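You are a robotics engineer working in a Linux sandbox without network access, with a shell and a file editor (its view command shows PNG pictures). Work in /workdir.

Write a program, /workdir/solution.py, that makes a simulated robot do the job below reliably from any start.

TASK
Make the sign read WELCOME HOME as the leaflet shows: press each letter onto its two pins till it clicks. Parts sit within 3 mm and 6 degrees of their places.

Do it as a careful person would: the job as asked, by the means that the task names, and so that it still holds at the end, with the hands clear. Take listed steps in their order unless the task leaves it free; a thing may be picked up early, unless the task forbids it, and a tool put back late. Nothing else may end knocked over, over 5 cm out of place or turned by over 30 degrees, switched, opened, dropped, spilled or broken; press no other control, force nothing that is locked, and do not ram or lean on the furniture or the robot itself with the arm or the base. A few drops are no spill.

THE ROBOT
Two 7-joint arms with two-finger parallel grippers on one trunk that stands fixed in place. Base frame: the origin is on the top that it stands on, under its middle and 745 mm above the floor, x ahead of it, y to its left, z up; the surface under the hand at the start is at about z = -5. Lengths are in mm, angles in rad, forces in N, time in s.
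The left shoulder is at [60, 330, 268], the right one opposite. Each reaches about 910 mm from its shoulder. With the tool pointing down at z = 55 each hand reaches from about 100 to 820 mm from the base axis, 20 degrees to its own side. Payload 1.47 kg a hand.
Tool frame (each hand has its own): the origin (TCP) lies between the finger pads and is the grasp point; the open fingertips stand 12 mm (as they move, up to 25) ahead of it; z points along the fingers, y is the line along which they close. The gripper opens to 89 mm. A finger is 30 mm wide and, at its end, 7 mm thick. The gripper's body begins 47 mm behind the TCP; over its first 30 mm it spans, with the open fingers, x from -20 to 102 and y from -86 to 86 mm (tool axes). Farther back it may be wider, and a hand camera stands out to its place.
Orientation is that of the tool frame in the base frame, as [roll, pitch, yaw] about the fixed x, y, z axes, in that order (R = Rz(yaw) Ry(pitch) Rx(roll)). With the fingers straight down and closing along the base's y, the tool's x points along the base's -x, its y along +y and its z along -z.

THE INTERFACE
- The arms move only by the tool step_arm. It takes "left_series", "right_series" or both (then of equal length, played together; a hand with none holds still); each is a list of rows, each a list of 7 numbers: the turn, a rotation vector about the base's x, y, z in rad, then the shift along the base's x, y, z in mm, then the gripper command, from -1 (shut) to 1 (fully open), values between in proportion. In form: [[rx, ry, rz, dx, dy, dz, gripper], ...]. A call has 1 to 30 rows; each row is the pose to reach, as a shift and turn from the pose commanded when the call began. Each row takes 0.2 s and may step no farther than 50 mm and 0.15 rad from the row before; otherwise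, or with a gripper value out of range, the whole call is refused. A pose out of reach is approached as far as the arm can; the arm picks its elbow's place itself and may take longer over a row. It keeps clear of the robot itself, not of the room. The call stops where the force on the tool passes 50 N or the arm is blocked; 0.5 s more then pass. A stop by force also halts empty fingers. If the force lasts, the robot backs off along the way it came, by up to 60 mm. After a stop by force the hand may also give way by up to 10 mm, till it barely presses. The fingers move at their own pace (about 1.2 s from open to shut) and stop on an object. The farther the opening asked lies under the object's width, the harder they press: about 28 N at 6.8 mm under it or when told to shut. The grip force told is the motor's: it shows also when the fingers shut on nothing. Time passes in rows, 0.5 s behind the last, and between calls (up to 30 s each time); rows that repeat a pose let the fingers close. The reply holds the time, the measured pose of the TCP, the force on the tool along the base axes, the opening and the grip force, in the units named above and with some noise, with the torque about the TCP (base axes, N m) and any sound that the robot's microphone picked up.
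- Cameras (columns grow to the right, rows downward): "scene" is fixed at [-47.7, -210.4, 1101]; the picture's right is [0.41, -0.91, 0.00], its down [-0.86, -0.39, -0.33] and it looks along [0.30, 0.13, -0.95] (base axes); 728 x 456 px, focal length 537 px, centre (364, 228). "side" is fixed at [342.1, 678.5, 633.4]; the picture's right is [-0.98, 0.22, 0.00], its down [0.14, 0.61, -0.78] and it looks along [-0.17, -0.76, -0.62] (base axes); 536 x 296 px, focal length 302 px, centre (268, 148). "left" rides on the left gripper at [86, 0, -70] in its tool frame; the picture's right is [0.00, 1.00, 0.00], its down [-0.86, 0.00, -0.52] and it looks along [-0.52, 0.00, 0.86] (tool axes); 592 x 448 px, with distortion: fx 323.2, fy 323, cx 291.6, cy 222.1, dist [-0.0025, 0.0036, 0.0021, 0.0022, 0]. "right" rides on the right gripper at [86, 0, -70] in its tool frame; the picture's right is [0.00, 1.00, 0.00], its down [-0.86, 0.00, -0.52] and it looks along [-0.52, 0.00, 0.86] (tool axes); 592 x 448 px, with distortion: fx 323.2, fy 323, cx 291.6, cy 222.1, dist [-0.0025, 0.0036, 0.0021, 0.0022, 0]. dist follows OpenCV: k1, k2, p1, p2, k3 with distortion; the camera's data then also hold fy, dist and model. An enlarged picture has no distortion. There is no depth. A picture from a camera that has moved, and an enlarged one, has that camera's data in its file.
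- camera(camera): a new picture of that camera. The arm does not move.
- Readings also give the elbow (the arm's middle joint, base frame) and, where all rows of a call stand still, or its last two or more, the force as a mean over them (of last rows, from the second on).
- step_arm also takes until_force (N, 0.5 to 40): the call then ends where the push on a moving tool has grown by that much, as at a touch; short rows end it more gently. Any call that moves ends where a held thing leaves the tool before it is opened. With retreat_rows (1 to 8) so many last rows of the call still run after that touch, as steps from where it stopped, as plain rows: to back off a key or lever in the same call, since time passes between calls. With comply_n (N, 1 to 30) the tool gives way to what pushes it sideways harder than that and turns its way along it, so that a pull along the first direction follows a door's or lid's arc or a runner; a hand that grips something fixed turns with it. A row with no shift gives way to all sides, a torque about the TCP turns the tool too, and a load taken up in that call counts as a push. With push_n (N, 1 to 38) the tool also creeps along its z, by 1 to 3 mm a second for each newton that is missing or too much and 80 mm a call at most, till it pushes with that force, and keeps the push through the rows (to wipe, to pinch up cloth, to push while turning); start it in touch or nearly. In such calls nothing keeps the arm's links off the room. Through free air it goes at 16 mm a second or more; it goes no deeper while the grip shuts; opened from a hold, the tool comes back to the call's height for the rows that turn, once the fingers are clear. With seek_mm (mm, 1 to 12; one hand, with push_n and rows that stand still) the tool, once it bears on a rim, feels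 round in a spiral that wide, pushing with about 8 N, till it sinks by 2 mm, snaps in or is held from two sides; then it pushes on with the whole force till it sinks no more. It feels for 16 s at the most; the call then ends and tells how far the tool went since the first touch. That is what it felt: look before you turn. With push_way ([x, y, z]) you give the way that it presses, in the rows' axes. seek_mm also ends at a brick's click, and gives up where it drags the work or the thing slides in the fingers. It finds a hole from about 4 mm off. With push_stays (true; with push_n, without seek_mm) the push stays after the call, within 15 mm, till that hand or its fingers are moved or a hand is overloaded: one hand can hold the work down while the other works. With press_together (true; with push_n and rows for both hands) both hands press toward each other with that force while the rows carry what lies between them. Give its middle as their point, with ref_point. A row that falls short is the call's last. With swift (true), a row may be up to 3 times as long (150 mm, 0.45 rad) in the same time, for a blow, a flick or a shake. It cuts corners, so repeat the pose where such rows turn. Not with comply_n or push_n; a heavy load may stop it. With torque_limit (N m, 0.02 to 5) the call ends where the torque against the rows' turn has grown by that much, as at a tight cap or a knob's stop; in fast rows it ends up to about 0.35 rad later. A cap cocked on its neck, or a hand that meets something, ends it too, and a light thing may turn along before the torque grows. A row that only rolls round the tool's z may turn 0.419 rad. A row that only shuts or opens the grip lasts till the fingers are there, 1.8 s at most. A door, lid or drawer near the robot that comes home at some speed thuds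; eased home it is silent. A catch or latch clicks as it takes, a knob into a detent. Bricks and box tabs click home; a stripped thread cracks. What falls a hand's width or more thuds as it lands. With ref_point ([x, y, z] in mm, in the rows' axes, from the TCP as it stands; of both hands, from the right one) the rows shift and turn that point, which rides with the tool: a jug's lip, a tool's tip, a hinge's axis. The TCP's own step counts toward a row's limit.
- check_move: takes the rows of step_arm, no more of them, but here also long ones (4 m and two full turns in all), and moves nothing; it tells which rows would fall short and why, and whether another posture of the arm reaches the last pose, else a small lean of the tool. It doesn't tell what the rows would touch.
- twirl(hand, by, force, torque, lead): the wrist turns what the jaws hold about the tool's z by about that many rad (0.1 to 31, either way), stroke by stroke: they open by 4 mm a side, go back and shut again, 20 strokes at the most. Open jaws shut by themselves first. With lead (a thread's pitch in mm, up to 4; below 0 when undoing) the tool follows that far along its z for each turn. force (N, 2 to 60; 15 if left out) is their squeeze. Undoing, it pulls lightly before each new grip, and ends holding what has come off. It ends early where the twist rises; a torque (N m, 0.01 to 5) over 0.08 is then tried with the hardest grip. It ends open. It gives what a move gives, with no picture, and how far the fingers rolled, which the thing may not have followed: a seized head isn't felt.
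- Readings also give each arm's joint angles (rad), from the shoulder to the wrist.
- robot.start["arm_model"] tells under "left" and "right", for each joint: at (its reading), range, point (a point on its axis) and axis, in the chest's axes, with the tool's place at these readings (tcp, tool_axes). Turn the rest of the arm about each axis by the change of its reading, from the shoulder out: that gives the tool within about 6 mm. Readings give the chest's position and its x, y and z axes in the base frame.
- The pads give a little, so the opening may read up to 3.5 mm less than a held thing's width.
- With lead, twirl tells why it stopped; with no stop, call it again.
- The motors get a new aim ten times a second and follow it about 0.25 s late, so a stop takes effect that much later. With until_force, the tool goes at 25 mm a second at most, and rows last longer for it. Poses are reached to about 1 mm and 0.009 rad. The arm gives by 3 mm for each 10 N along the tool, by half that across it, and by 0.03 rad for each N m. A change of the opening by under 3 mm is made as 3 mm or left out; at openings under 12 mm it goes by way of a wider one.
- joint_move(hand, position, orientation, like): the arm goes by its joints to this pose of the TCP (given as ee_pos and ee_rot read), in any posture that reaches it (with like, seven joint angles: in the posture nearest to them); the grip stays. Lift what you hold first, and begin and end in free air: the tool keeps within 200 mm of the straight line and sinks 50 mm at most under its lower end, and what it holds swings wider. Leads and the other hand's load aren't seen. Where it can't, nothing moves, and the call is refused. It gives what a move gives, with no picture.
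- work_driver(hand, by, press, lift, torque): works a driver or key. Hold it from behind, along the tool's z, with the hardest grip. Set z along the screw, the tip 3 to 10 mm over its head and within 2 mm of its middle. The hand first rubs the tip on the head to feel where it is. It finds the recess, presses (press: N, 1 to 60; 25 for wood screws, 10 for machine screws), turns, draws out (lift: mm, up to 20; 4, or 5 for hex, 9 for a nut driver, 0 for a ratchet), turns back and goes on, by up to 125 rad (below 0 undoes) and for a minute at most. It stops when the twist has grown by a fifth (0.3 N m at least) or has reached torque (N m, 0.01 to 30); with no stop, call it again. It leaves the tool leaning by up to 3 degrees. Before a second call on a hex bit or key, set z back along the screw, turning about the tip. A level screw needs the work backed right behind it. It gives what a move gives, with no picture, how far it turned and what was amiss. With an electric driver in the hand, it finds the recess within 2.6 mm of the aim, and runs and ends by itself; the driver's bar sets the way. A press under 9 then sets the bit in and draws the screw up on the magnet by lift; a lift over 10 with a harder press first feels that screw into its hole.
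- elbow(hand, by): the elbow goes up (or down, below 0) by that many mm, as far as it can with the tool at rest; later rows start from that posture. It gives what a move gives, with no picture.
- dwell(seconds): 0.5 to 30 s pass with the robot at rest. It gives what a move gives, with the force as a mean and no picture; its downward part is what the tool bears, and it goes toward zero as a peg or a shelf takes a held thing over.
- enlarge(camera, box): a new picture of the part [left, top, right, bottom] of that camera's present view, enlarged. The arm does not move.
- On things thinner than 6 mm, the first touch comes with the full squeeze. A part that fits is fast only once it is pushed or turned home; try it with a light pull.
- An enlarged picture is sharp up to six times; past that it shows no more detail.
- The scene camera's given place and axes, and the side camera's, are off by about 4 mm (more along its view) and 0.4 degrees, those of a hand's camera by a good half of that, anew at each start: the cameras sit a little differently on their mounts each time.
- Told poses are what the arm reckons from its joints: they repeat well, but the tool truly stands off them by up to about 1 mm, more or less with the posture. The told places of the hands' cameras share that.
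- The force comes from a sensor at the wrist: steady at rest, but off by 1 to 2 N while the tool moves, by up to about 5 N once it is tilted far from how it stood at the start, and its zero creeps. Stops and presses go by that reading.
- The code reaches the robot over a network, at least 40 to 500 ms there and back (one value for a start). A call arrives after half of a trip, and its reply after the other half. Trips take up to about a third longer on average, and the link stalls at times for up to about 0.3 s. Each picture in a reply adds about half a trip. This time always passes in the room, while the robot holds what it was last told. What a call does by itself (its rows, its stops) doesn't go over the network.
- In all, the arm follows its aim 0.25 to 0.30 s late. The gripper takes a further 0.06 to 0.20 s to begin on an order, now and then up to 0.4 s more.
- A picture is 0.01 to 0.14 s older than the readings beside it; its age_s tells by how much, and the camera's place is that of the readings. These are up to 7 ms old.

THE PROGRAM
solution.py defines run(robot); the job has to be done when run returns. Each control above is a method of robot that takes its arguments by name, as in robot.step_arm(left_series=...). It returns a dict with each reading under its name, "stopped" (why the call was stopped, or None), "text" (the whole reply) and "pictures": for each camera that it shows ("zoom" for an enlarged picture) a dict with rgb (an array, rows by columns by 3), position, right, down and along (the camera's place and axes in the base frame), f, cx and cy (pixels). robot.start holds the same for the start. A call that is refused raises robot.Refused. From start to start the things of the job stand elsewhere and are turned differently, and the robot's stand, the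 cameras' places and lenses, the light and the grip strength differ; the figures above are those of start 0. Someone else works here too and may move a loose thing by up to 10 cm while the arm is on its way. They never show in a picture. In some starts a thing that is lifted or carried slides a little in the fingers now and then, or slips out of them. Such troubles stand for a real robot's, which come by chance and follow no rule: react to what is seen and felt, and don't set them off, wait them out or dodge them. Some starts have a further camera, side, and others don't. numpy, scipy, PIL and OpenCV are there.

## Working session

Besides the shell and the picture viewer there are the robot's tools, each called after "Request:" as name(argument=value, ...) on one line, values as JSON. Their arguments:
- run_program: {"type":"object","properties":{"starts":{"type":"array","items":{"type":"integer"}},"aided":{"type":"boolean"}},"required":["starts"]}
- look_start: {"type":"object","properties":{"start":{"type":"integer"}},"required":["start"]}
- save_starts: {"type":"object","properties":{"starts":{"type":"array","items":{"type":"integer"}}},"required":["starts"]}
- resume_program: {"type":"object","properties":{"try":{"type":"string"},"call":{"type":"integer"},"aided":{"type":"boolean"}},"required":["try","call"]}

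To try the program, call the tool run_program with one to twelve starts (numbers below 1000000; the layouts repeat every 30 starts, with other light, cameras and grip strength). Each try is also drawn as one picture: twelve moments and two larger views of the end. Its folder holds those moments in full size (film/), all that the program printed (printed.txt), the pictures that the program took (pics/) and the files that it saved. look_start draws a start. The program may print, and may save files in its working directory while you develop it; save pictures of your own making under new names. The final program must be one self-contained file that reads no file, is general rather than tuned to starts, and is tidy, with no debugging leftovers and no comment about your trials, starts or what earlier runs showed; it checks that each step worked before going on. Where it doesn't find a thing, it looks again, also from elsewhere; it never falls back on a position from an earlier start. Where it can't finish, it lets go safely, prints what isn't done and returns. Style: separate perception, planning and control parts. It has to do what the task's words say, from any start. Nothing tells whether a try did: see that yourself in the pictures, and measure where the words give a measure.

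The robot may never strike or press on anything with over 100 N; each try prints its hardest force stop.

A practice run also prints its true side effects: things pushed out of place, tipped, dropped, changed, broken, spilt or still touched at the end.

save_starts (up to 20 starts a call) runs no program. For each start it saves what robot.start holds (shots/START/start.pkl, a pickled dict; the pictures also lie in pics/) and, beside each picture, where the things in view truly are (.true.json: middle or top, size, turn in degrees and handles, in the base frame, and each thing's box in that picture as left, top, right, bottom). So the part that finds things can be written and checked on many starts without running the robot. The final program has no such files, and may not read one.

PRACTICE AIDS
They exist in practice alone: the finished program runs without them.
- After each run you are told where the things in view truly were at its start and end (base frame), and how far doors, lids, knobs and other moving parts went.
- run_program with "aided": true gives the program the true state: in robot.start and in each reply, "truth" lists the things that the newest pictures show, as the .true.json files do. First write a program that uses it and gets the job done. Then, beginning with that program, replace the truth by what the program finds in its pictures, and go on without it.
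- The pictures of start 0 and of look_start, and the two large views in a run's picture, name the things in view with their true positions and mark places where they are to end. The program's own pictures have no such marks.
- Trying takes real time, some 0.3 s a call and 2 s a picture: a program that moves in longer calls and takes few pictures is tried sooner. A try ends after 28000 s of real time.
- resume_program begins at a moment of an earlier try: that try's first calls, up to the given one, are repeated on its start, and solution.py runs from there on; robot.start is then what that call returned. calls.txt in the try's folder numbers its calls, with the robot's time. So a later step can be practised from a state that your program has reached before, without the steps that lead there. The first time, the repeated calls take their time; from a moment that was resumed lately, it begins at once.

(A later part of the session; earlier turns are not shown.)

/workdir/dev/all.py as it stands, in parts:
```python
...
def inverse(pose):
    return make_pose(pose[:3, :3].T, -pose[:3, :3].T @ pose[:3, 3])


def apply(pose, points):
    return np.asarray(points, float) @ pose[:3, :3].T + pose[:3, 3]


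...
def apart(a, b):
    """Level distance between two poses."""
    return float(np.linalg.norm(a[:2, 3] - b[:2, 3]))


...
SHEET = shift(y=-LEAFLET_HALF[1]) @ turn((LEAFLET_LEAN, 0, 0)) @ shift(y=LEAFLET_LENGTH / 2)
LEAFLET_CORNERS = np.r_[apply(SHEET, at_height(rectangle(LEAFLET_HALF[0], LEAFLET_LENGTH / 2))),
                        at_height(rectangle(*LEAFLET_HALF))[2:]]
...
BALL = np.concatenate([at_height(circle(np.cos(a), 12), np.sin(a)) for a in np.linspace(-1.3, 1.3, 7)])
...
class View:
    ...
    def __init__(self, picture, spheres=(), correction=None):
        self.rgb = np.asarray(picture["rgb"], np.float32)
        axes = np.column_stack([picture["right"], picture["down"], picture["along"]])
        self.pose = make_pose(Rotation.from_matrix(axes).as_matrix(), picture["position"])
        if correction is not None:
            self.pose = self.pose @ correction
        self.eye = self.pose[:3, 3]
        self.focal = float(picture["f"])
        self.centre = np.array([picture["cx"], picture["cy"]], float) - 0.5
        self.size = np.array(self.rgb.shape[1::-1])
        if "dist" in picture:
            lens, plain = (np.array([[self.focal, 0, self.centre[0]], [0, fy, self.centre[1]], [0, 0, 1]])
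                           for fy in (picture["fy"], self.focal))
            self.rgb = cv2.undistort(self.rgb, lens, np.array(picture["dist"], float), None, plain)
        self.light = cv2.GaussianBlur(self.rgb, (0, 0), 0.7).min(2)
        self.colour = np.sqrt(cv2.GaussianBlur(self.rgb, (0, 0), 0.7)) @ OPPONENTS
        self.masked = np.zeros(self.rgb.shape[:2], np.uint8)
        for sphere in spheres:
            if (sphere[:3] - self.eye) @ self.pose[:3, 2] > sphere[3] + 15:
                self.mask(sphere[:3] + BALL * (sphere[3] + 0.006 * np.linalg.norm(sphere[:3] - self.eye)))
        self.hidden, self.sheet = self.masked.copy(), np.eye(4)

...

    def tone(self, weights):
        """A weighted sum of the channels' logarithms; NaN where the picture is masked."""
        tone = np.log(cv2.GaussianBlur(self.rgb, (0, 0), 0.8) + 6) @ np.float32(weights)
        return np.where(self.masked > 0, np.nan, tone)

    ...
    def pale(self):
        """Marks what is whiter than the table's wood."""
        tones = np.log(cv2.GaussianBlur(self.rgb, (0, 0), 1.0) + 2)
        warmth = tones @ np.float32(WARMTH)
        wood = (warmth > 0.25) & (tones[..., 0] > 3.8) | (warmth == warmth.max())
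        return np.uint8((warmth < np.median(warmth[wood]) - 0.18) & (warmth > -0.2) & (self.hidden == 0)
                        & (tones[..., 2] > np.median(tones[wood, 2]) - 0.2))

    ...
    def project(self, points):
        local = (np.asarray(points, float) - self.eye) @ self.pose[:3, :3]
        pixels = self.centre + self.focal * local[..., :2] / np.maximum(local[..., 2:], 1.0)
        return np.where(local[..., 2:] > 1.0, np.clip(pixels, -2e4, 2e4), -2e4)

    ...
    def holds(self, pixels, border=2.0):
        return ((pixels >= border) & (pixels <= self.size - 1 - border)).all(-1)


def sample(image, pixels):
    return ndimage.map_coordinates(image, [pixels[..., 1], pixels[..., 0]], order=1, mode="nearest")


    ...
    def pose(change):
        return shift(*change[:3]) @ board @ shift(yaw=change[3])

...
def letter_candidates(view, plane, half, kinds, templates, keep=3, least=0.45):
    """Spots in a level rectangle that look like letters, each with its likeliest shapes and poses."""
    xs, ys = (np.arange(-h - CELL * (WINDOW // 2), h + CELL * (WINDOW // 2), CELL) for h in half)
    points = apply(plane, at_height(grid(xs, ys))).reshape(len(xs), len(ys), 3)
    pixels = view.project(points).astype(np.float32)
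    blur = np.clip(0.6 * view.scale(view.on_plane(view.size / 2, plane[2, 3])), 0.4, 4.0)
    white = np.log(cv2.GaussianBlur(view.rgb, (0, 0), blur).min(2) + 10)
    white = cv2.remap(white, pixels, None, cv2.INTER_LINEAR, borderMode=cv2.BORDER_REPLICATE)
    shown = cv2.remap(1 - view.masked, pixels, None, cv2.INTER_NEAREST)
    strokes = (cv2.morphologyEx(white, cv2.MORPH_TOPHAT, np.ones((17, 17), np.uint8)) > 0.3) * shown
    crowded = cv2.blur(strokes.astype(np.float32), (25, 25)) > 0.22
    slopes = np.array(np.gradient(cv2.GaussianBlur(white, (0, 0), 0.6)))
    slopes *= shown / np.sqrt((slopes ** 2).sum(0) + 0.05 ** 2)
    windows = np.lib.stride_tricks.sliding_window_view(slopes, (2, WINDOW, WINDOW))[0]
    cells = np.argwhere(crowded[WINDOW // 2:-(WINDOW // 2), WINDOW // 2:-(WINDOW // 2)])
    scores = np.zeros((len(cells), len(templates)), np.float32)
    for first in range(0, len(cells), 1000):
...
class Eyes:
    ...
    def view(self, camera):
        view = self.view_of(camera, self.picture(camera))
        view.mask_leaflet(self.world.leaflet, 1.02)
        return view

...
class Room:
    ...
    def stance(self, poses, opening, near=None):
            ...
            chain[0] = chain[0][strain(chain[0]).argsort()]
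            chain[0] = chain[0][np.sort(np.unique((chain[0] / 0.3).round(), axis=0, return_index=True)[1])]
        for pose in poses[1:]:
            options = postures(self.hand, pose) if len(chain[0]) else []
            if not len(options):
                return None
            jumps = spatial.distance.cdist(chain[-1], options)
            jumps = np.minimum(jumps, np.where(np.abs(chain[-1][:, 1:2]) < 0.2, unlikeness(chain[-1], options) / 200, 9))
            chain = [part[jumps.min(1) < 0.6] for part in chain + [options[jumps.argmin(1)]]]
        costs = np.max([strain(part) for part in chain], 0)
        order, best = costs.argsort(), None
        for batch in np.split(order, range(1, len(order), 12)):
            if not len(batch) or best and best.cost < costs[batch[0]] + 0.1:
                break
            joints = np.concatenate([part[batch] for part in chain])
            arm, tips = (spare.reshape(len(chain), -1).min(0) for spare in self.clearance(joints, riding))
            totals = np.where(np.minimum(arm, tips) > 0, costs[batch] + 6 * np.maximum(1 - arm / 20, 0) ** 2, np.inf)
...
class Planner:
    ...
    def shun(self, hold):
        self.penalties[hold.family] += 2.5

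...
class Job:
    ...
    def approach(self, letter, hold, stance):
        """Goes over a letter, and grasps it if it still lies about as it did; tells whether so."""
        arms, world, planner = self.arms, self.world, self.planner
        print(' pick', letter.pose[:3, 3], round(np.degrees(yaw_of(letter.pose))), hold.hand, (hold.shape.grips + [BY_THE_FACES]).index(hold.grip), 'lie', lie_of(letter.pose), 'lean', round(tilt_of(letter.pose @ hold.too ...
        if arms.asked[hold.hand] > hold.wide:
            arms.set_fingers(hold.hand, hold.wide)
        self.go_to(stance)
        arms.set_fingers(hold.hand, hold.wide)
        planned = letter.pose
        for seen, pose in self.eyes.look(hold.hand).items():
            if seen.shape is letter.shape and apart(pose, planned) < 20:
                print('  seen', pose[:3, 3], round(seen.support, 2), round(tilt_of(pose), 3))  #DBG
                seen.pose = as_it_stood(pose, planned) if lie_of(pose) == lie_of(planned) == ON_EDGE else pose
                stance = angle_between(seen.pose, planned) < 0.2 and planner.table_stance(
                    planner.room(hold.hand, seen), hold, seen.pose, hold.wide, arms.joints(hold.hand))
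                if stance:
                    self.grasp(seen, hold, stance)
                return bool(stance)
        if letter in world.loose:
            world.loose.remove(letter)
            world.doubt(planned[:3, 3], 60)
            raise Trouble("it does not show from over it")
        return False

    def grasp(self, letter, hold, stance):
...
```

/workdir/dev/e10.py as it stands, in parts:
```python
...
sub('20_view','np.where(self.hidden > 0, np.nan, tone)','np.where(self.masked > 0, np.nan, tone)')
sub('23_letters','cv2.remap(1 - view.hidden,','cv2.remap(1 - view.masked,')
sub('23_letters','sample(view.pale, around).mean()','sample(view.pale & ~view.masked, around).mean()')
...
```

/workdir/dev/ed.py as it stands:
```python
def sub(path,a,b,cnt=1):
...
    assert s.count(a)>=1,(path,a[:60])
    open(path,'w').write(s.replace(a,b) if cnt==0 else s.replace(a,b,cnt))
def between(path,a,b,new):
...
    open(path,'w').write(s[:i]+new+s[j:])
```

```bash
cd /workdir && cat src/24_world.py src/40_control.py; sed -n 265,286p src/30_plan.py
```

```text
class World:
    """What is known of the things on the table."""

    def __init__(self, table, leaflet, board):
        self.table, self.leaflet, self.board = table, leaflet, board
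        self.loose = []
        self.filled = []
        self.tumbled = []
        self.refused = {hand: [] for hand in HANDS}
        self.cells = apply(table, at_height(grid(*[np.arange(30 - h, h - 20, 30) for h in TABLE_HALF])))
        self.cells += (0, 0, LETTER_THICKNESS)
        feet = np.array([(0, 0, 0)] + [SHOULDER * MIRROR[hand] * (1, 1, 0) for hand in HANDS])
        self.cells = self.cells[(distance_to(self.leaflet_body(), self.cells) > 20)
                                & (np.linalg.norm(self.cells[:, None] - feet, axis=2).min(1) > 80)]
        self.unseen = np.ones(len(self.cells), bool)

    def set_board(self, board):
        """Takes a new pose of the board, which also tells how high the table is."""
        self.board = board
        self.table[2, 3] = self.leaflet[2, 3] = board[2, 3] - BOARD_THICKNESS

    def seat(self, slot):
        return self.board @ slot.pose

    def loose_of(self, shape):
        return [letter for letter in self.loose if letter.shape is shape]

    def free_pins(self):
        return np.array([slot.pins for slot in SLOTS if slot not in self.filled]).reshape(-1, 3)

    def leaflet_body(self):
        half_x, half_y = LEAFLET_HALF
        return solid(self.leaflet, [(1, 0, 0, half_x), (-1, 0, 0, half_x), (0, 1, 0, half_y),
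                                    (0, 0, 1, LEAFLET_CORNERS[:, 2].max() + 2),
                                    (*SHEET[:3, 2], SHEET[:3, 2] @ SHEET[:3, 3])])

    def walls(self):
        return [solid(self.table, [(-x, -y, 0, -np.abs((x, y)) @ TABLE_HALF - gap)])
                for (x, y), gap in WALL_GAPS.items()]

    def low_things(self, without=()):
        """The solids that stand on the table: plates, the board with its border, and letters."""
        half_x, half_y = BOARD_HALF
        rim = BORDER_WIDTH / 2
        things = [box(shift(*(SHOULDER * MIRROR[hand])[:2], -PLATE_HALF[2]), PLATE_HALF) for hand in HANDS]
        things.append(box(self.board @ shift(z=-BOARD_THICKNESS), (half_x, half_y, BOARD_THICKNESS)))
        for side in (-1, 1):
            things.append(box(self.board @ shift(x=side * (half_x - rim)), (rim, half_y, BORDER_HEIGHT)))
            things.append(box(self.board @ shift(y=side * (half_y - rim)), (half_x, rim, BORDER_HEIGHT)))
        things += [slot.shape.body(self.seat(slot)) for slot in self.filled if slot not in without]
        return things + [letter.shape.body(letter.pose) for letter in self.loose if letter not in without]

    def on_board(self, pose):
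        return (np.abs((inverse(self.board) @ pose)[:2, 3]) < BOARD_HALF).all()

    def lies_ready(self, pose):
        """Whether a letter in this pose lies face up on the bare table."""
        height = pose[2, 3] - self.table[2, 3]
        return pose[2, 2] > 0.995 and height < LETTER_THICKNESS + 8 and not self.on_board(pose)

    def lacks(self, shape):
        """Whether fewer letters of a shape are known to lie ready than the sign still needs."""
        needed = sum(slot.shape is shape and slot not in self.filled for slot in SLOTS)
        return sum(self.lies_ready(letter.pose) for letter in self.loose_of(shape)) < needed

    def note_tumble(self, shape):
        if shape not in self.tumbled:
            self.tumbled.append(shape)

    def doubt(self, spot, radius):
        self.unseen |= np.linalg.norm((self.cells - spot)[:, :2], axis=1) < radius

    def take_in(self, view):
        """Brings the loose letters, and what is still unseen, up to date with a picture.

        Returns the letters that it shows, each with its pose as seen from here.
        """
        seen = [with_likelier_side(view, letter) if letter.shape in self.tumbled else letter
                for letter in find_letters(view, self.table @ FLAT, TABLE_HALF) if not self.on_board(letter.pose)]
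        seen = distinct(seen + self.find_askew(view, seen))
        for letter, known in itertools.product(seen, self.loose):
            pose = letter.shape.nearest_fit(letter.pose, known.pose)
            if known.shape is letter.shape and apart(known.pose, pose) < 30 and angle_between(known.pose, pose) < 1.0:
                letter.pose = pose
        sightings = {next((known for known in self.loose_of(letter.shape) if known.detail > 1.3 * letter.detail
                           and apart(known.pose, letter.pose) < 6 / letter.detail), letter): letter.pose for letter in seen}
        self.loose = [*sightings] + [known for known in self.loose
                                     if all(apart(known.pose, letter.pose) > 30 for letter in seen)
                                     and not in_plain_view(view, known.pose[None, :3, 3], 38)[0]]
        self.unseen &= ~in_plain_view(view, self.cells, 30)
        return sightings

    def find_askew(self, view, flat):
        """The letters in a picture that have tumbled, and lie on the board, lean, stand or lie face down."""
        shapes = [shape for shape in self.tumbled if self.lacks(shape)]
        found = [fit_freely(view, known.shape, known.pose) for known in self.loose if not self.lies_ready(known.pose)]
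        spots = self.unexplained(view, [letter for letter in flat + found if letter.support > 0.93]) if shapes else []
        for spot, shape in itertools.product(spots, shapes):
            if view.scale(spot) > 0.9:
                level = (self.board if self.on_board(shift(*spot)) else self.table)[2, 3]
                poses = [*standing_poses(view, shape, spot, level), *propped_poses(shape, spot, self.leaflet)]
                found += find_leaning_letters(view, shape, spot) + find_standing_letters(view, shape, poses)
        if found: print('  askew', *[f'{l.shape.name} {middle_of(l.pose).round()} z{l.pose[2, 2]:.2f} s{l.support:.2f}' for l in distinct(found) if l.support > .6])  #DBG
        return [letter for letter in found if letter.support > (0.62 if lie_of(letter.pose) == ON_EDGE else 0.8)
                and letter.detail > 0.9 and not self.is_another(letter)]

    def unexplained(self, view, letters):
        """Spots of the table where a picture shows something pale that is none of these letters, nor a mounted one."""
        known = [apply(letter.pose, letter.shape.corners) for letter in letters]
        known += [apply(self.seat(slot), slot.shape.corners) for slot in self.filled]
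        known += [at_height(rectangle(*PLATE_HALF[:2]) + (SHOULDER * MIRROR[hand])[:2]) for hand in HANDS]
        spots = pale_spots(view, self.table[2, 3] + 2 * LETTER_THICKNESS, known)
        behind = [apply(inverse(self.table), view.on_plane(view.project(spot), self.table[2, 3])) for spot in spots]
        return [spot for spot, ground in zip(spots, behind)
                if np.linalg.norm(self.cells - spot, axis=1).min() < 40 and (np.abs(ground[:2]) + 12 < TABLE_HALF).all()]

    def is_another(self, letter):
        """Whether what looks like this letter is a mounted one, or a known one of another shape."""
        poses = [self.seat(slot) for slot in self.filled]
        poses += [known.pose for known in self.loose if known.shape is not letter.shape and known.support > letter.support]
        return any(np.linalg.norm(middle_of(letter.pose) - middle_of(pose)) < 11 for pose in poses)


def in_plain_view(view, spots, radius):
    rays = view.eye - spots
    steep = rays[:, 2] > 0.6 * np.linalg.norm(rays, axis=1)
    return steep & view.shows(spots[:, None] + at_height(np.r_[circle(radius), circle(radius / 2)])).all(1)


class Eyes:
    """Takes pictures, and keeps the world up to date with them."""

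    AIMING_BOX = [20, 0, 572, 418]

    def __init__(self, robot, arms):
        self.robot, self.arms = robot, arms
        pictures = robot.start["pictures"]
        self.corrections = {hand: mount_correction(pictures[hand], arms.tool(hand), arms.opening(hand))[0]
                            for hand in HANDS}
        views = {camera: self.view_of(camera, picture) for camera, picture in pictures.items()}
        self.hand_views = [self.view_of(hand, pictures[hand]) for hand in HANDS]
        leaflet, leaflet_score = find_leaflet(views.values(), TABLE_LEVEL)
        for view in views.values():
            view.mask_leaflet(leaflet, 1.04)
        table, _ = find_table(views.values(), leaflet)
        board, board_score = find_board(views.values(), table)
        if min(leaflet_score, board_score) < 0.15:
            raise Trouble("the cameras show no board or no leaflet")
        self.world = World(table, leaflet, board)
        for camera in ("scene",) + HANDS:
            self.world.take_in(views[camera])

    def view_of(self, camera, picture):
        return View(picture, robot_spheres(self.arms.reading), self.corrections.get(camera))

    def picture(self, camera):
        return self.arms.listen(self.robot.camera(camera=camera))["pictures"][camera]

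    def view(self, camera):
        view = self.view_of(camera, self.picture(camera))
        view.mask_leaflet(self.world.leaflet, 1.02)
        return view

    def look(self, camera):
        return self.world.take_in(self.view(camera))

    def close_up(self, hand):
        """The fingers, what they hold and what lies before them."""
        self.arms.rest()
        picture = self.arms.listen(self.robot.enlarge(camera=hand, box=self.AIMING_BOX))["pictures"]["zoom"]
        return View(picture, correction=self.corrections[hand])

    def spot_board(self):
        """Finds about where the board lies now."""
        board, score = find_board([self.view("scene")], self.world.table)
        if score > 0.15:
            self.world.set_board(min(board, board @ shift(yaw=np.pi), key=lambda way: angle_between(way, self.world.board)))

    def locate_board(self, hand, ways_round):
        """Finds the board's exact pose, and which way round it lies, from its pins."""
        picture, world = self.picture(hand), self.world
        view, pins = self.view_of(hand, picture), world.free_pins()
        self.hand_views.append(self.view_of(hand, picture))
        feet = find_pins(view, world.board[2, 3])
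        turns = grid(ways_round, np.radians(np.arange(-6, 6.1, 1.5))).sum(1)
        board, count = match_pins(view, feet, world.board, pins, turns, 30)
        print('locate', len(feet), count)  #DBG
        if count < max(2, 0.55 * len(pins)):
            return False
        world.set_board(fit_pins(view, feet, board, pins, np.ones(len(pins)), (5.0, 0.1))[0])
        view.mask_leaflet(world.leaflet, 1.04)
        world.take_in(view)
        return True

    def locate_leaflet(self):
        leaflet, score = find_leaflet(self.hand_views, self.world.table[2, 3], self.world.leaflet)
        if score > 0.12:
            self.world.leaflet = leaflet

    def locate_seat(self, view, slot):
        """Where a slot's letter has to go, as this very picture shows its two pins."""
        world = self.world
        pins, feet = world.free_pins(), find_pins(view, world.board[2, 3])
        own = np.linalg.norm(pins[:, None] - slot.pins, axis=2).min(1) < 0.1
        board, count = match_pins(view, feet, world.board, pins, [0.0], 10)
        if count < max(2, len(feet) - 1):
            return None
        board, misses = fit_pins(view, feet, board, pins, np.where(own, 0.8, 0.4), (0.7, 0.008))
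        print('  seat', len(feet), count, 'miss', misses[own], 'moved', (board @ slot.pose - world.seat(slot))[:3, 3], round(np.degrees(yaw_of(board) - yaw_of(world.board)), 2))  #DBG
        if misses[own].max() > 0.8 and (misses < 1.2).sum() < 4:
            return None
        world.set_board(board)
        return world.seat(slot)

    def shows_mounted(self, view, slot):
        seat = self.world.seat(slot)
        pose, support = fit_letter(view, slot.shape, seat, (3, 3, 3, 0.02, 0.02, 0.05))
        print('  mounted', slot.shape.name, round(support, 2), (pose - seat)[:3, 3], round(angle_between(pose, seat), 3))  #DBG
        return support > 0.7 and np.linalg.norm((pose - seat)[:3, 3]) < 6 and angle_between(pose, seat) < 0.06


# ======================================================================================
# Control
# ======================================================================================

class Arms:
    """Moves the arms, and keeps their latest readings, what they hold and the sounds heard."""

    SHUT = 0.0

    def __init__(self, robot):
        self.robot, self.reading = robot, robot.start
        self.asked = {hand: self.opening(hand) for hand in HANDS}
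        self.load = None
        self.sounds = ""

    def tool(self, hand):
        return make_pose(Rotation.from_euler("xyz", self.reading[hand + "_ee_rot"]).as_matrix(),
                         self.reading[hand + "_ee_pos"])

    def joints(self, hand):
        return np.array(self.reading[hand + "_joint angles"])

    def opening(self, hand):
        return float(self.reading[hand + "_grip_width"])

    def load_pose(self):
        return self.tool(self.load.hand) @ inverse(self.load.tool)

    def load_is_lost(self):
        return self.load is not None and self.opening(self.load.hand) < self.load.grip.width - 8

    def clicked(self):
        return "snap" in self.sounds or "click" in self.sounds

    def listen(self, reply):
        self.sounds += str(reply.get("heard", ""))
        if reply.get('heard'): print('  heard', reply['heard'], reply['time_s'])  #DBG
        return reply

    def call(self, control, **arguments):
        """Runs one of the robot's controls; tells why it stopped early, if it did."""
        try:
            self.reading = self.listen(control(**arguments))
        except self.robot.Refused as refusal:
            raise Refusal(f"the robot refused a move: {refusal}") from None
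        if self.reading['stopped'] and 'as much as' not in self.reading['stopped'] and 'sank and bears' not in self.reading['stopped']: print('  STOP', self.reading['time_s'], self.reading['stopped'][:150])  #DBG
        if self.load_is_lost():
            raise Trouble("it slipped out of the fingers")
        return self.reading["stopped"]

    def rest(self):
        self.call(self.robot.dwell, seconds=0.5)

    def follow(self, hand, changes, **options):
        """Runs rows of turns and shifts, all from where the tool stands now."""
        command = min(1.0, 2 * self.asked[hand] / FULL_OPENING - 1)
        rows = [[*map(float, change), command] for change in changes]
        return self.call(self.robot.step_arm, **{hand + "_series": rows}, **options)

    def step(self, hand, change, count, **options):
        """Turns and shifts the tool by `change` in so many even rows."""
        return self.follow(hand, np.outer(np.arange(1, count + 1) / count, change), **options)

    def set_fingers(self, hand, opening):
        if abs(opening - self.asked[hand]) > 1.0:
            self.asked[hand] = opening
            self.step(hand, np.zeros(6), 1)

    def way_to(self, hand, pose):
        now = self.tool(hand)
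        return np.r_[turn_between(now, pose), pose[:3, 3] - now[:3, 3]]

    def head_for(self, hand, pose, stride, **options):
        way = self.way_to(hand, pose)
        count = np.ceil(max(np.linalg.norm(way[:3]) / 0.1, np.linalg.norm(way[3:]) / stride, 1))
        return self.step(hand, way, int(min(count, 30)), **options)

    def expect_free(self, stopped):
        """Checks the outcome of a move that was to touch nothing."""
        if stopped and "left the tool" in stopped:
            self.rest()
        elif stopped:
            raise Trouble(stopped)

    def glide(self, hand, pose, within=3.0):
        """Takes the tool straight to a pose nearby, through free air."""
        for _ in range(4):
            if np.linalg.norm(self.way_to(hand, pose) * (30, 30, 90, 1, 1, 0.3)) < within:
                return
            self.expect_free(self.head_for(hand, pose, 15.0))
        if np.linalg.norm(self.way_to(hand, pose)[3:]) > 3.0:
            raise Trouble("the arm falls short of a pose")

    def feel_toward(self, hand, pose, force, stride=2.5):
        """Moves slowly toward a pose till the push grows by `force`; tells how far short of it the tool is."""
        self.head_for(hand, pose, stride, until_force=force)
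        return float(np.linalg.norm(self.way_to(hand, pose)[3:]))

    def wiggle(self, hand):
        """Bears down lightly and rubs the load to and fro in a small star."""
        star = [(0, 0, 0.01 * np.sin(1.6 * k), 2.1 * np.cos(2.62 * k), 2.1 * np.sin(2.62 * k), 0) for k in range(6)]
        self.follow(hand, [*np.repeat(star, 2, 0), np.zeros(6)], push_n=3.5, push_way=[0, 0, -1])

    def seek(self, hand):
        """Bears down lightly and feels round in a spiral till the load sinks in."""
        self.step(hand, np.zeros(6), 2, push_n=5.0, seek_mm=2.5, push_way=[0, 0, -1])

    def go_by_joints(self, hand, joints):
        pose = tool_poses(hand, joints[None])[0]
        q0 = self.joints(hand)  #DBG
        self.expect_free(self.call(self.robot.joint_move, hand=hand, like=joints.tolist(), position=pose[:3, 3].tolist(),
                                   orientation=Rotation.from_matrix(pose[:3, :3]).as_euler("xyz").tolist()))
        print('   jm', hand, pose[:3, 3].round(), joints, 'off', unlikeness(self.joints(hand), joints).max().round(), 'dq', np.abs(q0 - joints).max().round(2), 't', self.reading['time_s'])  #DBG



    def levelled(self, joints):
        """A posture nearby, within the joints' range, with the tool at a height at which it may travel."""
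        for _ in range(2):
            height, *nudged = self.room.straying(joints + np.r_[np.zeros((1, 7)), 1e-3 * np.eye(7)])[:, 0]
            slopes = (nudged - height) / 1e-3
            joints = joints + slopes * (np.clip(height, -20, self.leeway[0] - 10) - height) / (slopes @ slopes + 1)
        return np.clip(joints, *(JOINT_RANGE + (0.07, -0.07)).T)

    def shorten(self, route):
        kept, at = [route[0]], 0
        while at < len(route) - 1:
            at = next(k for k in range(len(route) - 1, at, -1) if k == at + 1 or self.free(route[at], route[k]))
            kept.append(route[at])
        return kept

    def legs(self, a, b):
        """Stops up to b, so close that the tool keeps near the straight line and the robot finds each posture."""
        places = tool_poses(self.room.hand, np.linspace(a, b, 13))[:, :3, 3]
        bulge = np.linalg.norm(places - np.linspace(places[0], places[-1], 13), axis=1).max()
        stride = (np.abs(b - a) * (1, 1, 1, 1, 1, 1, min(1, self.care / 2))).max() * (1 + self.care)
        if bulge < 120 and places[:, 2].min() > places[[0, -1], 2].min() - 30 and stride < max(0.2, 18 * agility(b) ** 2):
```

```bash
cd /workdir && cat dev/ed.py dev/lib.py dev/t39.py dev/extra.py dev/lg.sh dev/dry.sh; cat dev/drop.py | head -60; grep -n "hidden\|masked" src/2[12]*.py
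```

```text
def sub(path,a,b,cnt=1):
    path='/workdir/src/'+path+('' if path.endswith('.py') else '.py');s=open(path).read()
    assert s.count(a)>=1,(path,a[:60])
    open(path,'w').write(s.replace(a,b) if cnt==0 else s.replace(a,b,cnt))
def between(path,a,b,new):
    path='/workdir/src/'+path+('' if path.endswith('.py') else '.py');s=open(path).read();i=s.index(a);j=s.index(b,i) if b else len(s)
    open(path,'w').write(s[:i]+new+s[j:])
import pickle,glob,json,time,sys,os
exec(compile(''.join(open(f).read() for f in sorted(glob.glob('/workdir/src/*.py'))),'/workdir/dev/all.py','exec'))
open('/workdir/dev/all.py','w').write(''.join(open(f).read() for f in sorted(glob.glob('/workdir/src/*.py'))))
np.set_printoptions(precision=2,suppress=True,linewidth=200)
def start(s): return pickle.load(open(f'/workdir/shots/{s}/start.pkl','rb'))
def truth(s):
    th={}
    for f in glob.glob(f'/workdir/shots/{s}/pics/*.true.json'):
        for t in json.load(open(f))['things']: th[(t['name'],tuple(t['centre']))]=t
    o={'letters':[]}
    for t in th.values():
        x,y,_=t['centre'];z=t['foot_top_z'][0];a=np.radians(t['yaw'])
        if 'letter' in t['name']: o['letters'].append((t['name'][7].upper(),shift(x,y,z+16,a)))
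        elif 'board' in t['name']: o['board']=shift(x,y,z+16,a)
        else: o['leaflet']=shift(x,y,z,a)
    return o
def mont(ims,nc,path='/workdir/dev/m.png',sc=1):
    H=max(i.shape[0] for i in ims);W=max(i.shape[1] for i in ims);nr=(len(ims)+nc-1)//nc
    o=np.zeros((nr*H,nc*W,3),np.uint8)
    for k,i in enumerate(ims): o[k//nc*H:k//nc*H+i.shape[0],k%nc*W:k%nc*W+i.shape[1]]=i if i.ndim==3 else i[...,None]
    cv2.imwrite(path,cv2.resize(o,None,fx=sc,fy=sc,interpolation=cv2.INTER_AREA))
def bgr(v): return np.ascontiguousarray(v.rgb[...,::-1].astype(np.uint8))
def poly(im,v,P,c=(0,0,255)): cv2.polylines(im,[np.round(v.project(P)*16).astype(np.int32)],True,c,1,cv2.LINE_AA,4)
def toolp(d,h): return make_pose(Rotation.from_euler('xyz',d[h+'_ee_rot']).as_matrix(),d[h+'_ee_pos'])
def err(a,b,m=360): return np.r_[a[:2,3]-b[:2,3],(np.degrees(yaw_of(a)-yaw_of(b))+m/2)%m-m/2]
def views(d):
    S=robot_spheres(d)
    return {c:View(p,S,mount_correction(p,toolp(d,c),88.9)[0] if c in HANDS else None) for c,p in d['pictures'].items()}
def draw(im,v,sh,F,c=(0,0,255)):
    poly(im,v,apply(F,at_height(sh.outline)),c)
    for h in sh.holes: poly(im,v,apply(F,at_height(circle(2.5)+h)),c)
def pic(path):
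    p=json.load(open(path+'.json'));p['rgb']=cv2.imread(path+'.png')[...,::-1].copy();return p
def states(run):
    o=[]
    with open(f'/workdir/runs/{run}/states.pkl','rb') as f:
        try:
            while True: o.append(pickle.load(f))
        except EOFError: pass
    return o
def shots(run):
    """(time, call number, path) of every picture that the program took"""
    calls=[l.split() for l in open(f'/workdir/runs/{run}/calls.txt')]
    calls=[(float(c[1]),int(c[0])) for c in calls if c[3] in('camera','enlarge')]
    files=sorted((f[:-4] for f in glob.glob(f'/workdir/runs/{run}/pics/*.png') if '/000_' not in f),key=lambda f:int(os.path.basename(f).split('_')[0]))
    return [(t,n,f) for (t,n),f in zip(calls[-len(files):],files)]
_corr={}
def corr(run,h):
    if (run,h) not in _corr:
        d=pickle.load(open(f'/workdir/runs/{run}/start.pkl','rb'));_corr[run,h]=mount_correction(d['pictures'][h],toolp(d,h),88.9)[0]
    return _corr[run,h]
def cam_tool(p,run=None,h=None):
    if run is None: return View(p).pose@inverse(CAMERA_MOUNT)
    if (run,h,0) not in _corr:
        d=pickle.load(open(f'/workdir/runs/{run}/start.pkl','rb'));_corr[run,h,0]=inverse(View(d['pictures'][h]).pose)@toolp(d,h)
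    return View(p).pose@_corr[run,h,0]
def held_cases(run):
    S=states(run)
    for t,n,f in shots(run):
        if f.endswith('zoom'):
            k=max(i for i,s in enumerate(S) if s['t']<t);l0,l1=S[k-1]['load'],S[k]['load']
            if l0: yield t,n,f,l0,l1,S[k]
def world_of(st):
    w=World(st['w']['table'],st['w']['leaflet'],st['w']['board']);w.loose=[Letter(SHAPES[n],*r) for n,*r in st['loose']];w.filled=[SLOTS[i] for i in st['filled']]
    u=np.unpackbits(st['unseen'])[:len(w.cells)]>0
    w.unseen=u if len(u)==len(w.cells) else np.zeros(len(w.cells),bool)
    return w
from lib import *
run,t0,k=sys.argv[1],float(sys.argv[2]),int(sys.argv[3]);st=[s for s in states(run) if s['t']<t0][-1];w=world_of(st);p=Planner(w,states(run)[0]['q'])
l,h,s=p.pick(SLOTS[k]);q=st['q'][h.hand];print(h.hand,l.pose[:3,3],s.joints,q,unlikeness(q,s.joints),s.cost)
room=p.room(h.hand,l);r=hand_spheres(h.wide)
for q0 in (s.joints,q):
  for P in s.poses:
    o=postures(h.hand,P);d=np.linalg.norm(o-q0,axis=1);q0=o[d.argmin()];print(' ',d.min().round(2),q0,*room.clearance(q0[None],r))
print(p.table_stance(room,h,l.pose,h.wide,q) is not None)
import pickle as _pk, os as _os, builtins as _b, time as _t
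np.set_printoptions(precision=2,suppress=True,linewidth=200)
_now=[0]
_log=open('log.txt','w');_t0=_t.time()
def print(*a):
    if str(a[0]).startswith('Trouble'): a=(a[0][13:].replace('letter ','',1).replace(' of WELCOME','w').replace(' of HOME','h'),_now[0])
    _b.print(*a,file=_log,flush=True)
    s=' '.join(map(str,a))
    if not s.startswith((' ','SLOT','board','locate')) or any(k in s for k in ('NO CLICK','hand on','arm on')): _b.print(s[:130])
def _dump(job):
    w,a=job.world,job.arms;l=a.load
    st=dict(t=a.reading['time_s'],w={k:getattr(w,k) for k in ('table','leaflet','board')},unseen=np.packbits(w.unseen),
        loose=[(x.shape.name,x.pose,x.support,x.detail) for x in w.loose],filled=[SLOTS.index(s) for s in w.filled],clicked=[SLOTS.index(s) for s in job.clicked],
        asked=dict(a.asked),load=l and (l.shape.name,l.hand,(l.shape.grips+[BY_THE_FACES]).index(l.grip),l.tool,l.cost,l.play,l.release,l.rest),tumbled=[s.name for s in w.tumbled],q={h:a.joints(h) for h in HANDS},sounds=a.sounds)
    with open('states.pkl','ab') as f: _pk.dump(st,f)
def _restore(job,folder,t):
    with open(folder+'/states.pkl','rb') as f:
        try:
            while True:
                s=_pk.load(f)
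                if s['t']<=t+.01: st=s
        except EOFError: pass
    w,a=job.world,job.arms
    for k,v in st['w'].items(): setattr(w,k,v)
    w.unseen=np.unpackbits(st['unseen'])[:len(w.cells)]>0
    w.loose=[Letter(SHAPES[n],*r) for n,*r in st['loose']];w.filled=[SLOTS[i] for i in st['filled']];job.clicked={SLOTS[i] for i in st['clicked']}
    a.asked=st['asked'];l=st['load'];a.sounds=st['sounds']
    a.load=l and Hold(SHAPES[l[0]],l[1],(SHAPES[l[0]].grips+[BY_THE_FACES])[l[2]],*(l[3:]+(FLAT,FLAT))[:5]);w.tumbled=[SHAPES[n] for n in st.get('tumbled','')]
    return st
_init,_call=Job.__init__,Arms.call
def _init2(self,robot): _init(self,robot);self.arms.job=self
def _call2(self,*a,**k):
    _dump(self.job)
    try: return _call(self,*a,**k)
    finally: _now[0]=self.reading['time_s']
Job.__init__,Arms.call=_init2,_call2
def resumed(robot,name):
    robot.start=_pk.load(open(f'/workdir/runs/{name}/start.pkl','rb'));_pk.dump(robot.start,open('start.pkl','wb'))
    r=robot.dwell(seconds=.5)
    job=Job(robot);job.arms.reading=r
    _restore(job,f'/workdir/runs/{name}',r['time_s']-.5);return job
_run=run
def run(robot):
    if robot.start.get('time_s',1)==0:
        _pk.dump(robot.start,open('start.pkl','wb'));_run(robot)
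    else:
        job=resumed(robot,open('/workdir/dev/resume.txt').read().strip());job.work();job.put_away()
    print('real',round(_t.time()-_t0),'cpu',round(_t.process_time()))
#!/bin/bash
# lg.sh run from_pattern lines
grep -v "   jm\|^left_\|^right_\|^chest\|joints allow" /workdir/runs/$1/log.txt | sed -n "/$2/,\$p" | cut -c1-${4:-170} | head -${3:-50}
#!/bin/bash
cd /workdir/dev; export OMP_NUM_THREADS=1 OPENBLAS_NUM_THREADS=1
(python3 t8.py 0 1 2 3 4 5 6 7 8 9 10 11 12 13 > a.txt 2>&1 &  python3 t8.py 14 15 16 17 18 19 20 21 22 23 24 25 26 27 28 29 > b.txt 2>&1; wait); cat a.txt b.txt | sed -E 's/ [A-Z] [lr][0-3]>[0-2],?/ ./g'

# test hooks: start-dependent deliberate drops and mislabelled letters
_mount,_fill=Job.mount,Job.fill;_done=set();_rng=[None]
def _R(job):
    if _rng[0] is None: _rng[0]=np.random.default_rng(int(abs(job.world.board[0,3])*1000))
    return _rng[0]
_plan={}
def _fill2(self,slot):
    if slot not in _plan:
        _plan[slot]='flip' if slot.shape.reversible and _R(self).random()<.25 and self.world.loose_of(slot.shape) else 'drop'
        if _plan[slot]=='flip':
            l=self.world.loose_of(slot.shape)[0];l.pose=l.pose@slot.shape.look_alikes[-1];self.world.note_tumble(slot.shape);print(' TEST flip')
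    _fill(self,slot)
def _mount2(self,slot,stance):
    if _plan[slot]=='drop' and slot not in _done:
        _done.add(slot);a=self.arms;h=stance.hand;r=_R(self);T=a.tool(h)
        for _ in range(60):
            f=r.uniform(0,.9);P=shift(*(f*(stance.poses[0]-T)[:2,3]),25)@T@shift(yaw=r.uniform(-1.5,1.5))@turn((r.uniform(-.3,.3),-r.uniform(.6,1.35),0))
            st=self.planner.room(h).stance([P],80.)
            if st and st.cost<7:
                self.go_to(st);l,a.load=a.load,None;a.set_fingers(h,80.);a.load=l;print(' TEST drop',P[:3,3]);a.set_fingers(h,0.);break
    _mount(self,slot,stance)
Job.mount,Job.fill=_mount2,_fill2
_print=print
def print(*a):
    if 'slipped' in str(a[0]): _b.print(*a,_now[0],file=_log,flush=True)
    else: _print(*a)
```

```bash
cd /workdir/dev && cp -r ../src ../dev/src_ctx6 && cat > e70.py <<'EOF'
from ed import *
between('20_view','        self.masked = np.zeros(self.rgb.shape[:2], np.uint8)','    def tone(self','''        self.robot_nearness = np.zeros(self.rgb.shape[:2], np.float32)
        for sphere in sorted(spheres, key=lambda sphere: -np.linalg.norm(sphere[:3] - self.eye)):
            ray, distance = sphere[:3] - self.eye, np.linalg.norm(sphere[:3] - self.eye)
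            if ray @ self.pose[:3, 2] > sphere[3] + 15:
                self.paint(self.robot_nearness, sphere[:3] + BALL * (sphere[3] + 0.006 * distance), 1 / distance)
        self.robot = np.uint8(self.robot_nearness > 0)
        self.leaflet, self.sheet, self.masked = np.zeros_like(self.robot), np.eye(4), self.robot

    def paint(self, image, corners, value):
        """Marks the part of the picture that a convex body fills."""
        depths = (corners - self.eye) @ self.pose[:3, 2] - 12.0
        ahead = depths > 0
        cuts = [a + (b - a) * near / (near - far) for b, far in zip(corners[~ahead], depths[~ahead])
                for a, near in zip(corners[ahead], depths[ahead])]
        if ahead.any():
            outline = self.project(np.vstack([corners[ahead], *cuts])).round().astype(np.int32)
            cv2.fillConvexPoly(image, cv2.convexHull(outline), value)

    def mask_leaflet(self, leaflet, growth):
        self.paint(self.leaflet, apply(leaflet, LEAFLET_CORNERS * growth), 1)
        self.sheet, self.masked = leaflet @ SHEET, self.robot | self.leaflet

    def shows(self, points):
        """Which points are in the picture, and behind neither the robot nor the leaflet."""
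        pixels, to_sheet = self.project(points), inverse(self.sheet)
        before_robot = sample(self.robot_nearness, pixels) * np.linalg.norm(points - self.eye, axis=-1) < 0.96
        before_sheet = (apply(to_sheet, points)[..., 2] > -4) & (apply(to_sheet, self.eye)[2] > 0)
        return self.holds(pixels) & before_robot & (before_sheet | (sample(self.leaflet, pixels) == 0))

''')
sub('20_view','self.hidden == 0','self.robot == 0',0)
sub('23_letters','shown = cv2.remap(1 - view.masked, pixels, None, cv2.INTER_NEAREST)','shown = view.shows(points)')
sub('30_plan','chain = [part[jumps.min(1) < 0.6] for','chain = [part[jumps.min(1) < (0.6 if near is None else 0.8)] for')
sub('50_task','''                    self.grasp(seen, hold, stance)
                return bool(stance)''','''                    self.grasp(seen, hold, stance)
                elif apart(seen.pose, planned) < 3:
                    planner.shun(hold)
                return bool(stance)''')
EOF
python3 e70.py; grep -n "hidden\|\.mask(" ../src/*.py; cat t32.py; python3 t39.py 025_start123 773 5
```

```text
from lib import *
class R: pass
for s in map(int,sys.argv[2:]):
    r=R();r.start=start(s);t=truth(s)
    if sys.argv[1]=='noside': del r.start['pictures']['side']
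    t0=time.time()
    try: e=Eyes(r,Arms(r))
    except Trouble as x: print(s,'FAIL',x);continue
    w=e.world;bad=[l.shape.name for l in w.loose if min([apart(l.pose,P) for n,P in t['letters'] if n==l.shape.name],default=99)>15]
    print(s,'B',err(w.board,t['board'],180).round(),'L',err(w.leaflet,t['leaflet']).round(),'T',w.table[:2,3].round(),round(np.degrees(yaw_of(w.table))),'n',len(w.loose),'bad',bad,f'{time.time()-t0:.0f}s',flush=True)
right [  31.07 -203.85    8.15] [ 2.04 -0.55 -0.2   2.99 -0.15  1.09  0.02] [ 1.98 -0.56 -0.14  3.   -0.12  1.09 -0.  ] [[9.68]] 4.185497264209777
  0.0 [ 2.04 -0.55 -0.2   2.99 -0.15  1.09  0.02] [21.75] [54.55]
  0.17 [ 2.03 -0.48 -0.22  3.05 -0.17  0.96  0.02] [19.26] [29.07]
  0.57 [ 2.31 -0.44 -0.61  3.09 -0.4   0.87  0.17] [23.98] [5.08]
  0.01 [ 1.99 -0.55 -0.15  3.   -0.12  1.09 -0.  ] [21.75] [54.55]
  0.17 [ 1.98 -0.47 -0.16  3.05 -0.13  0.96 -0.  ] [19.26] [29.07]
  0.65 [ 2.31 -0.44 -0.61  3.09 -0.4   0.87  0.17] [23.98] [5.08]
True
```

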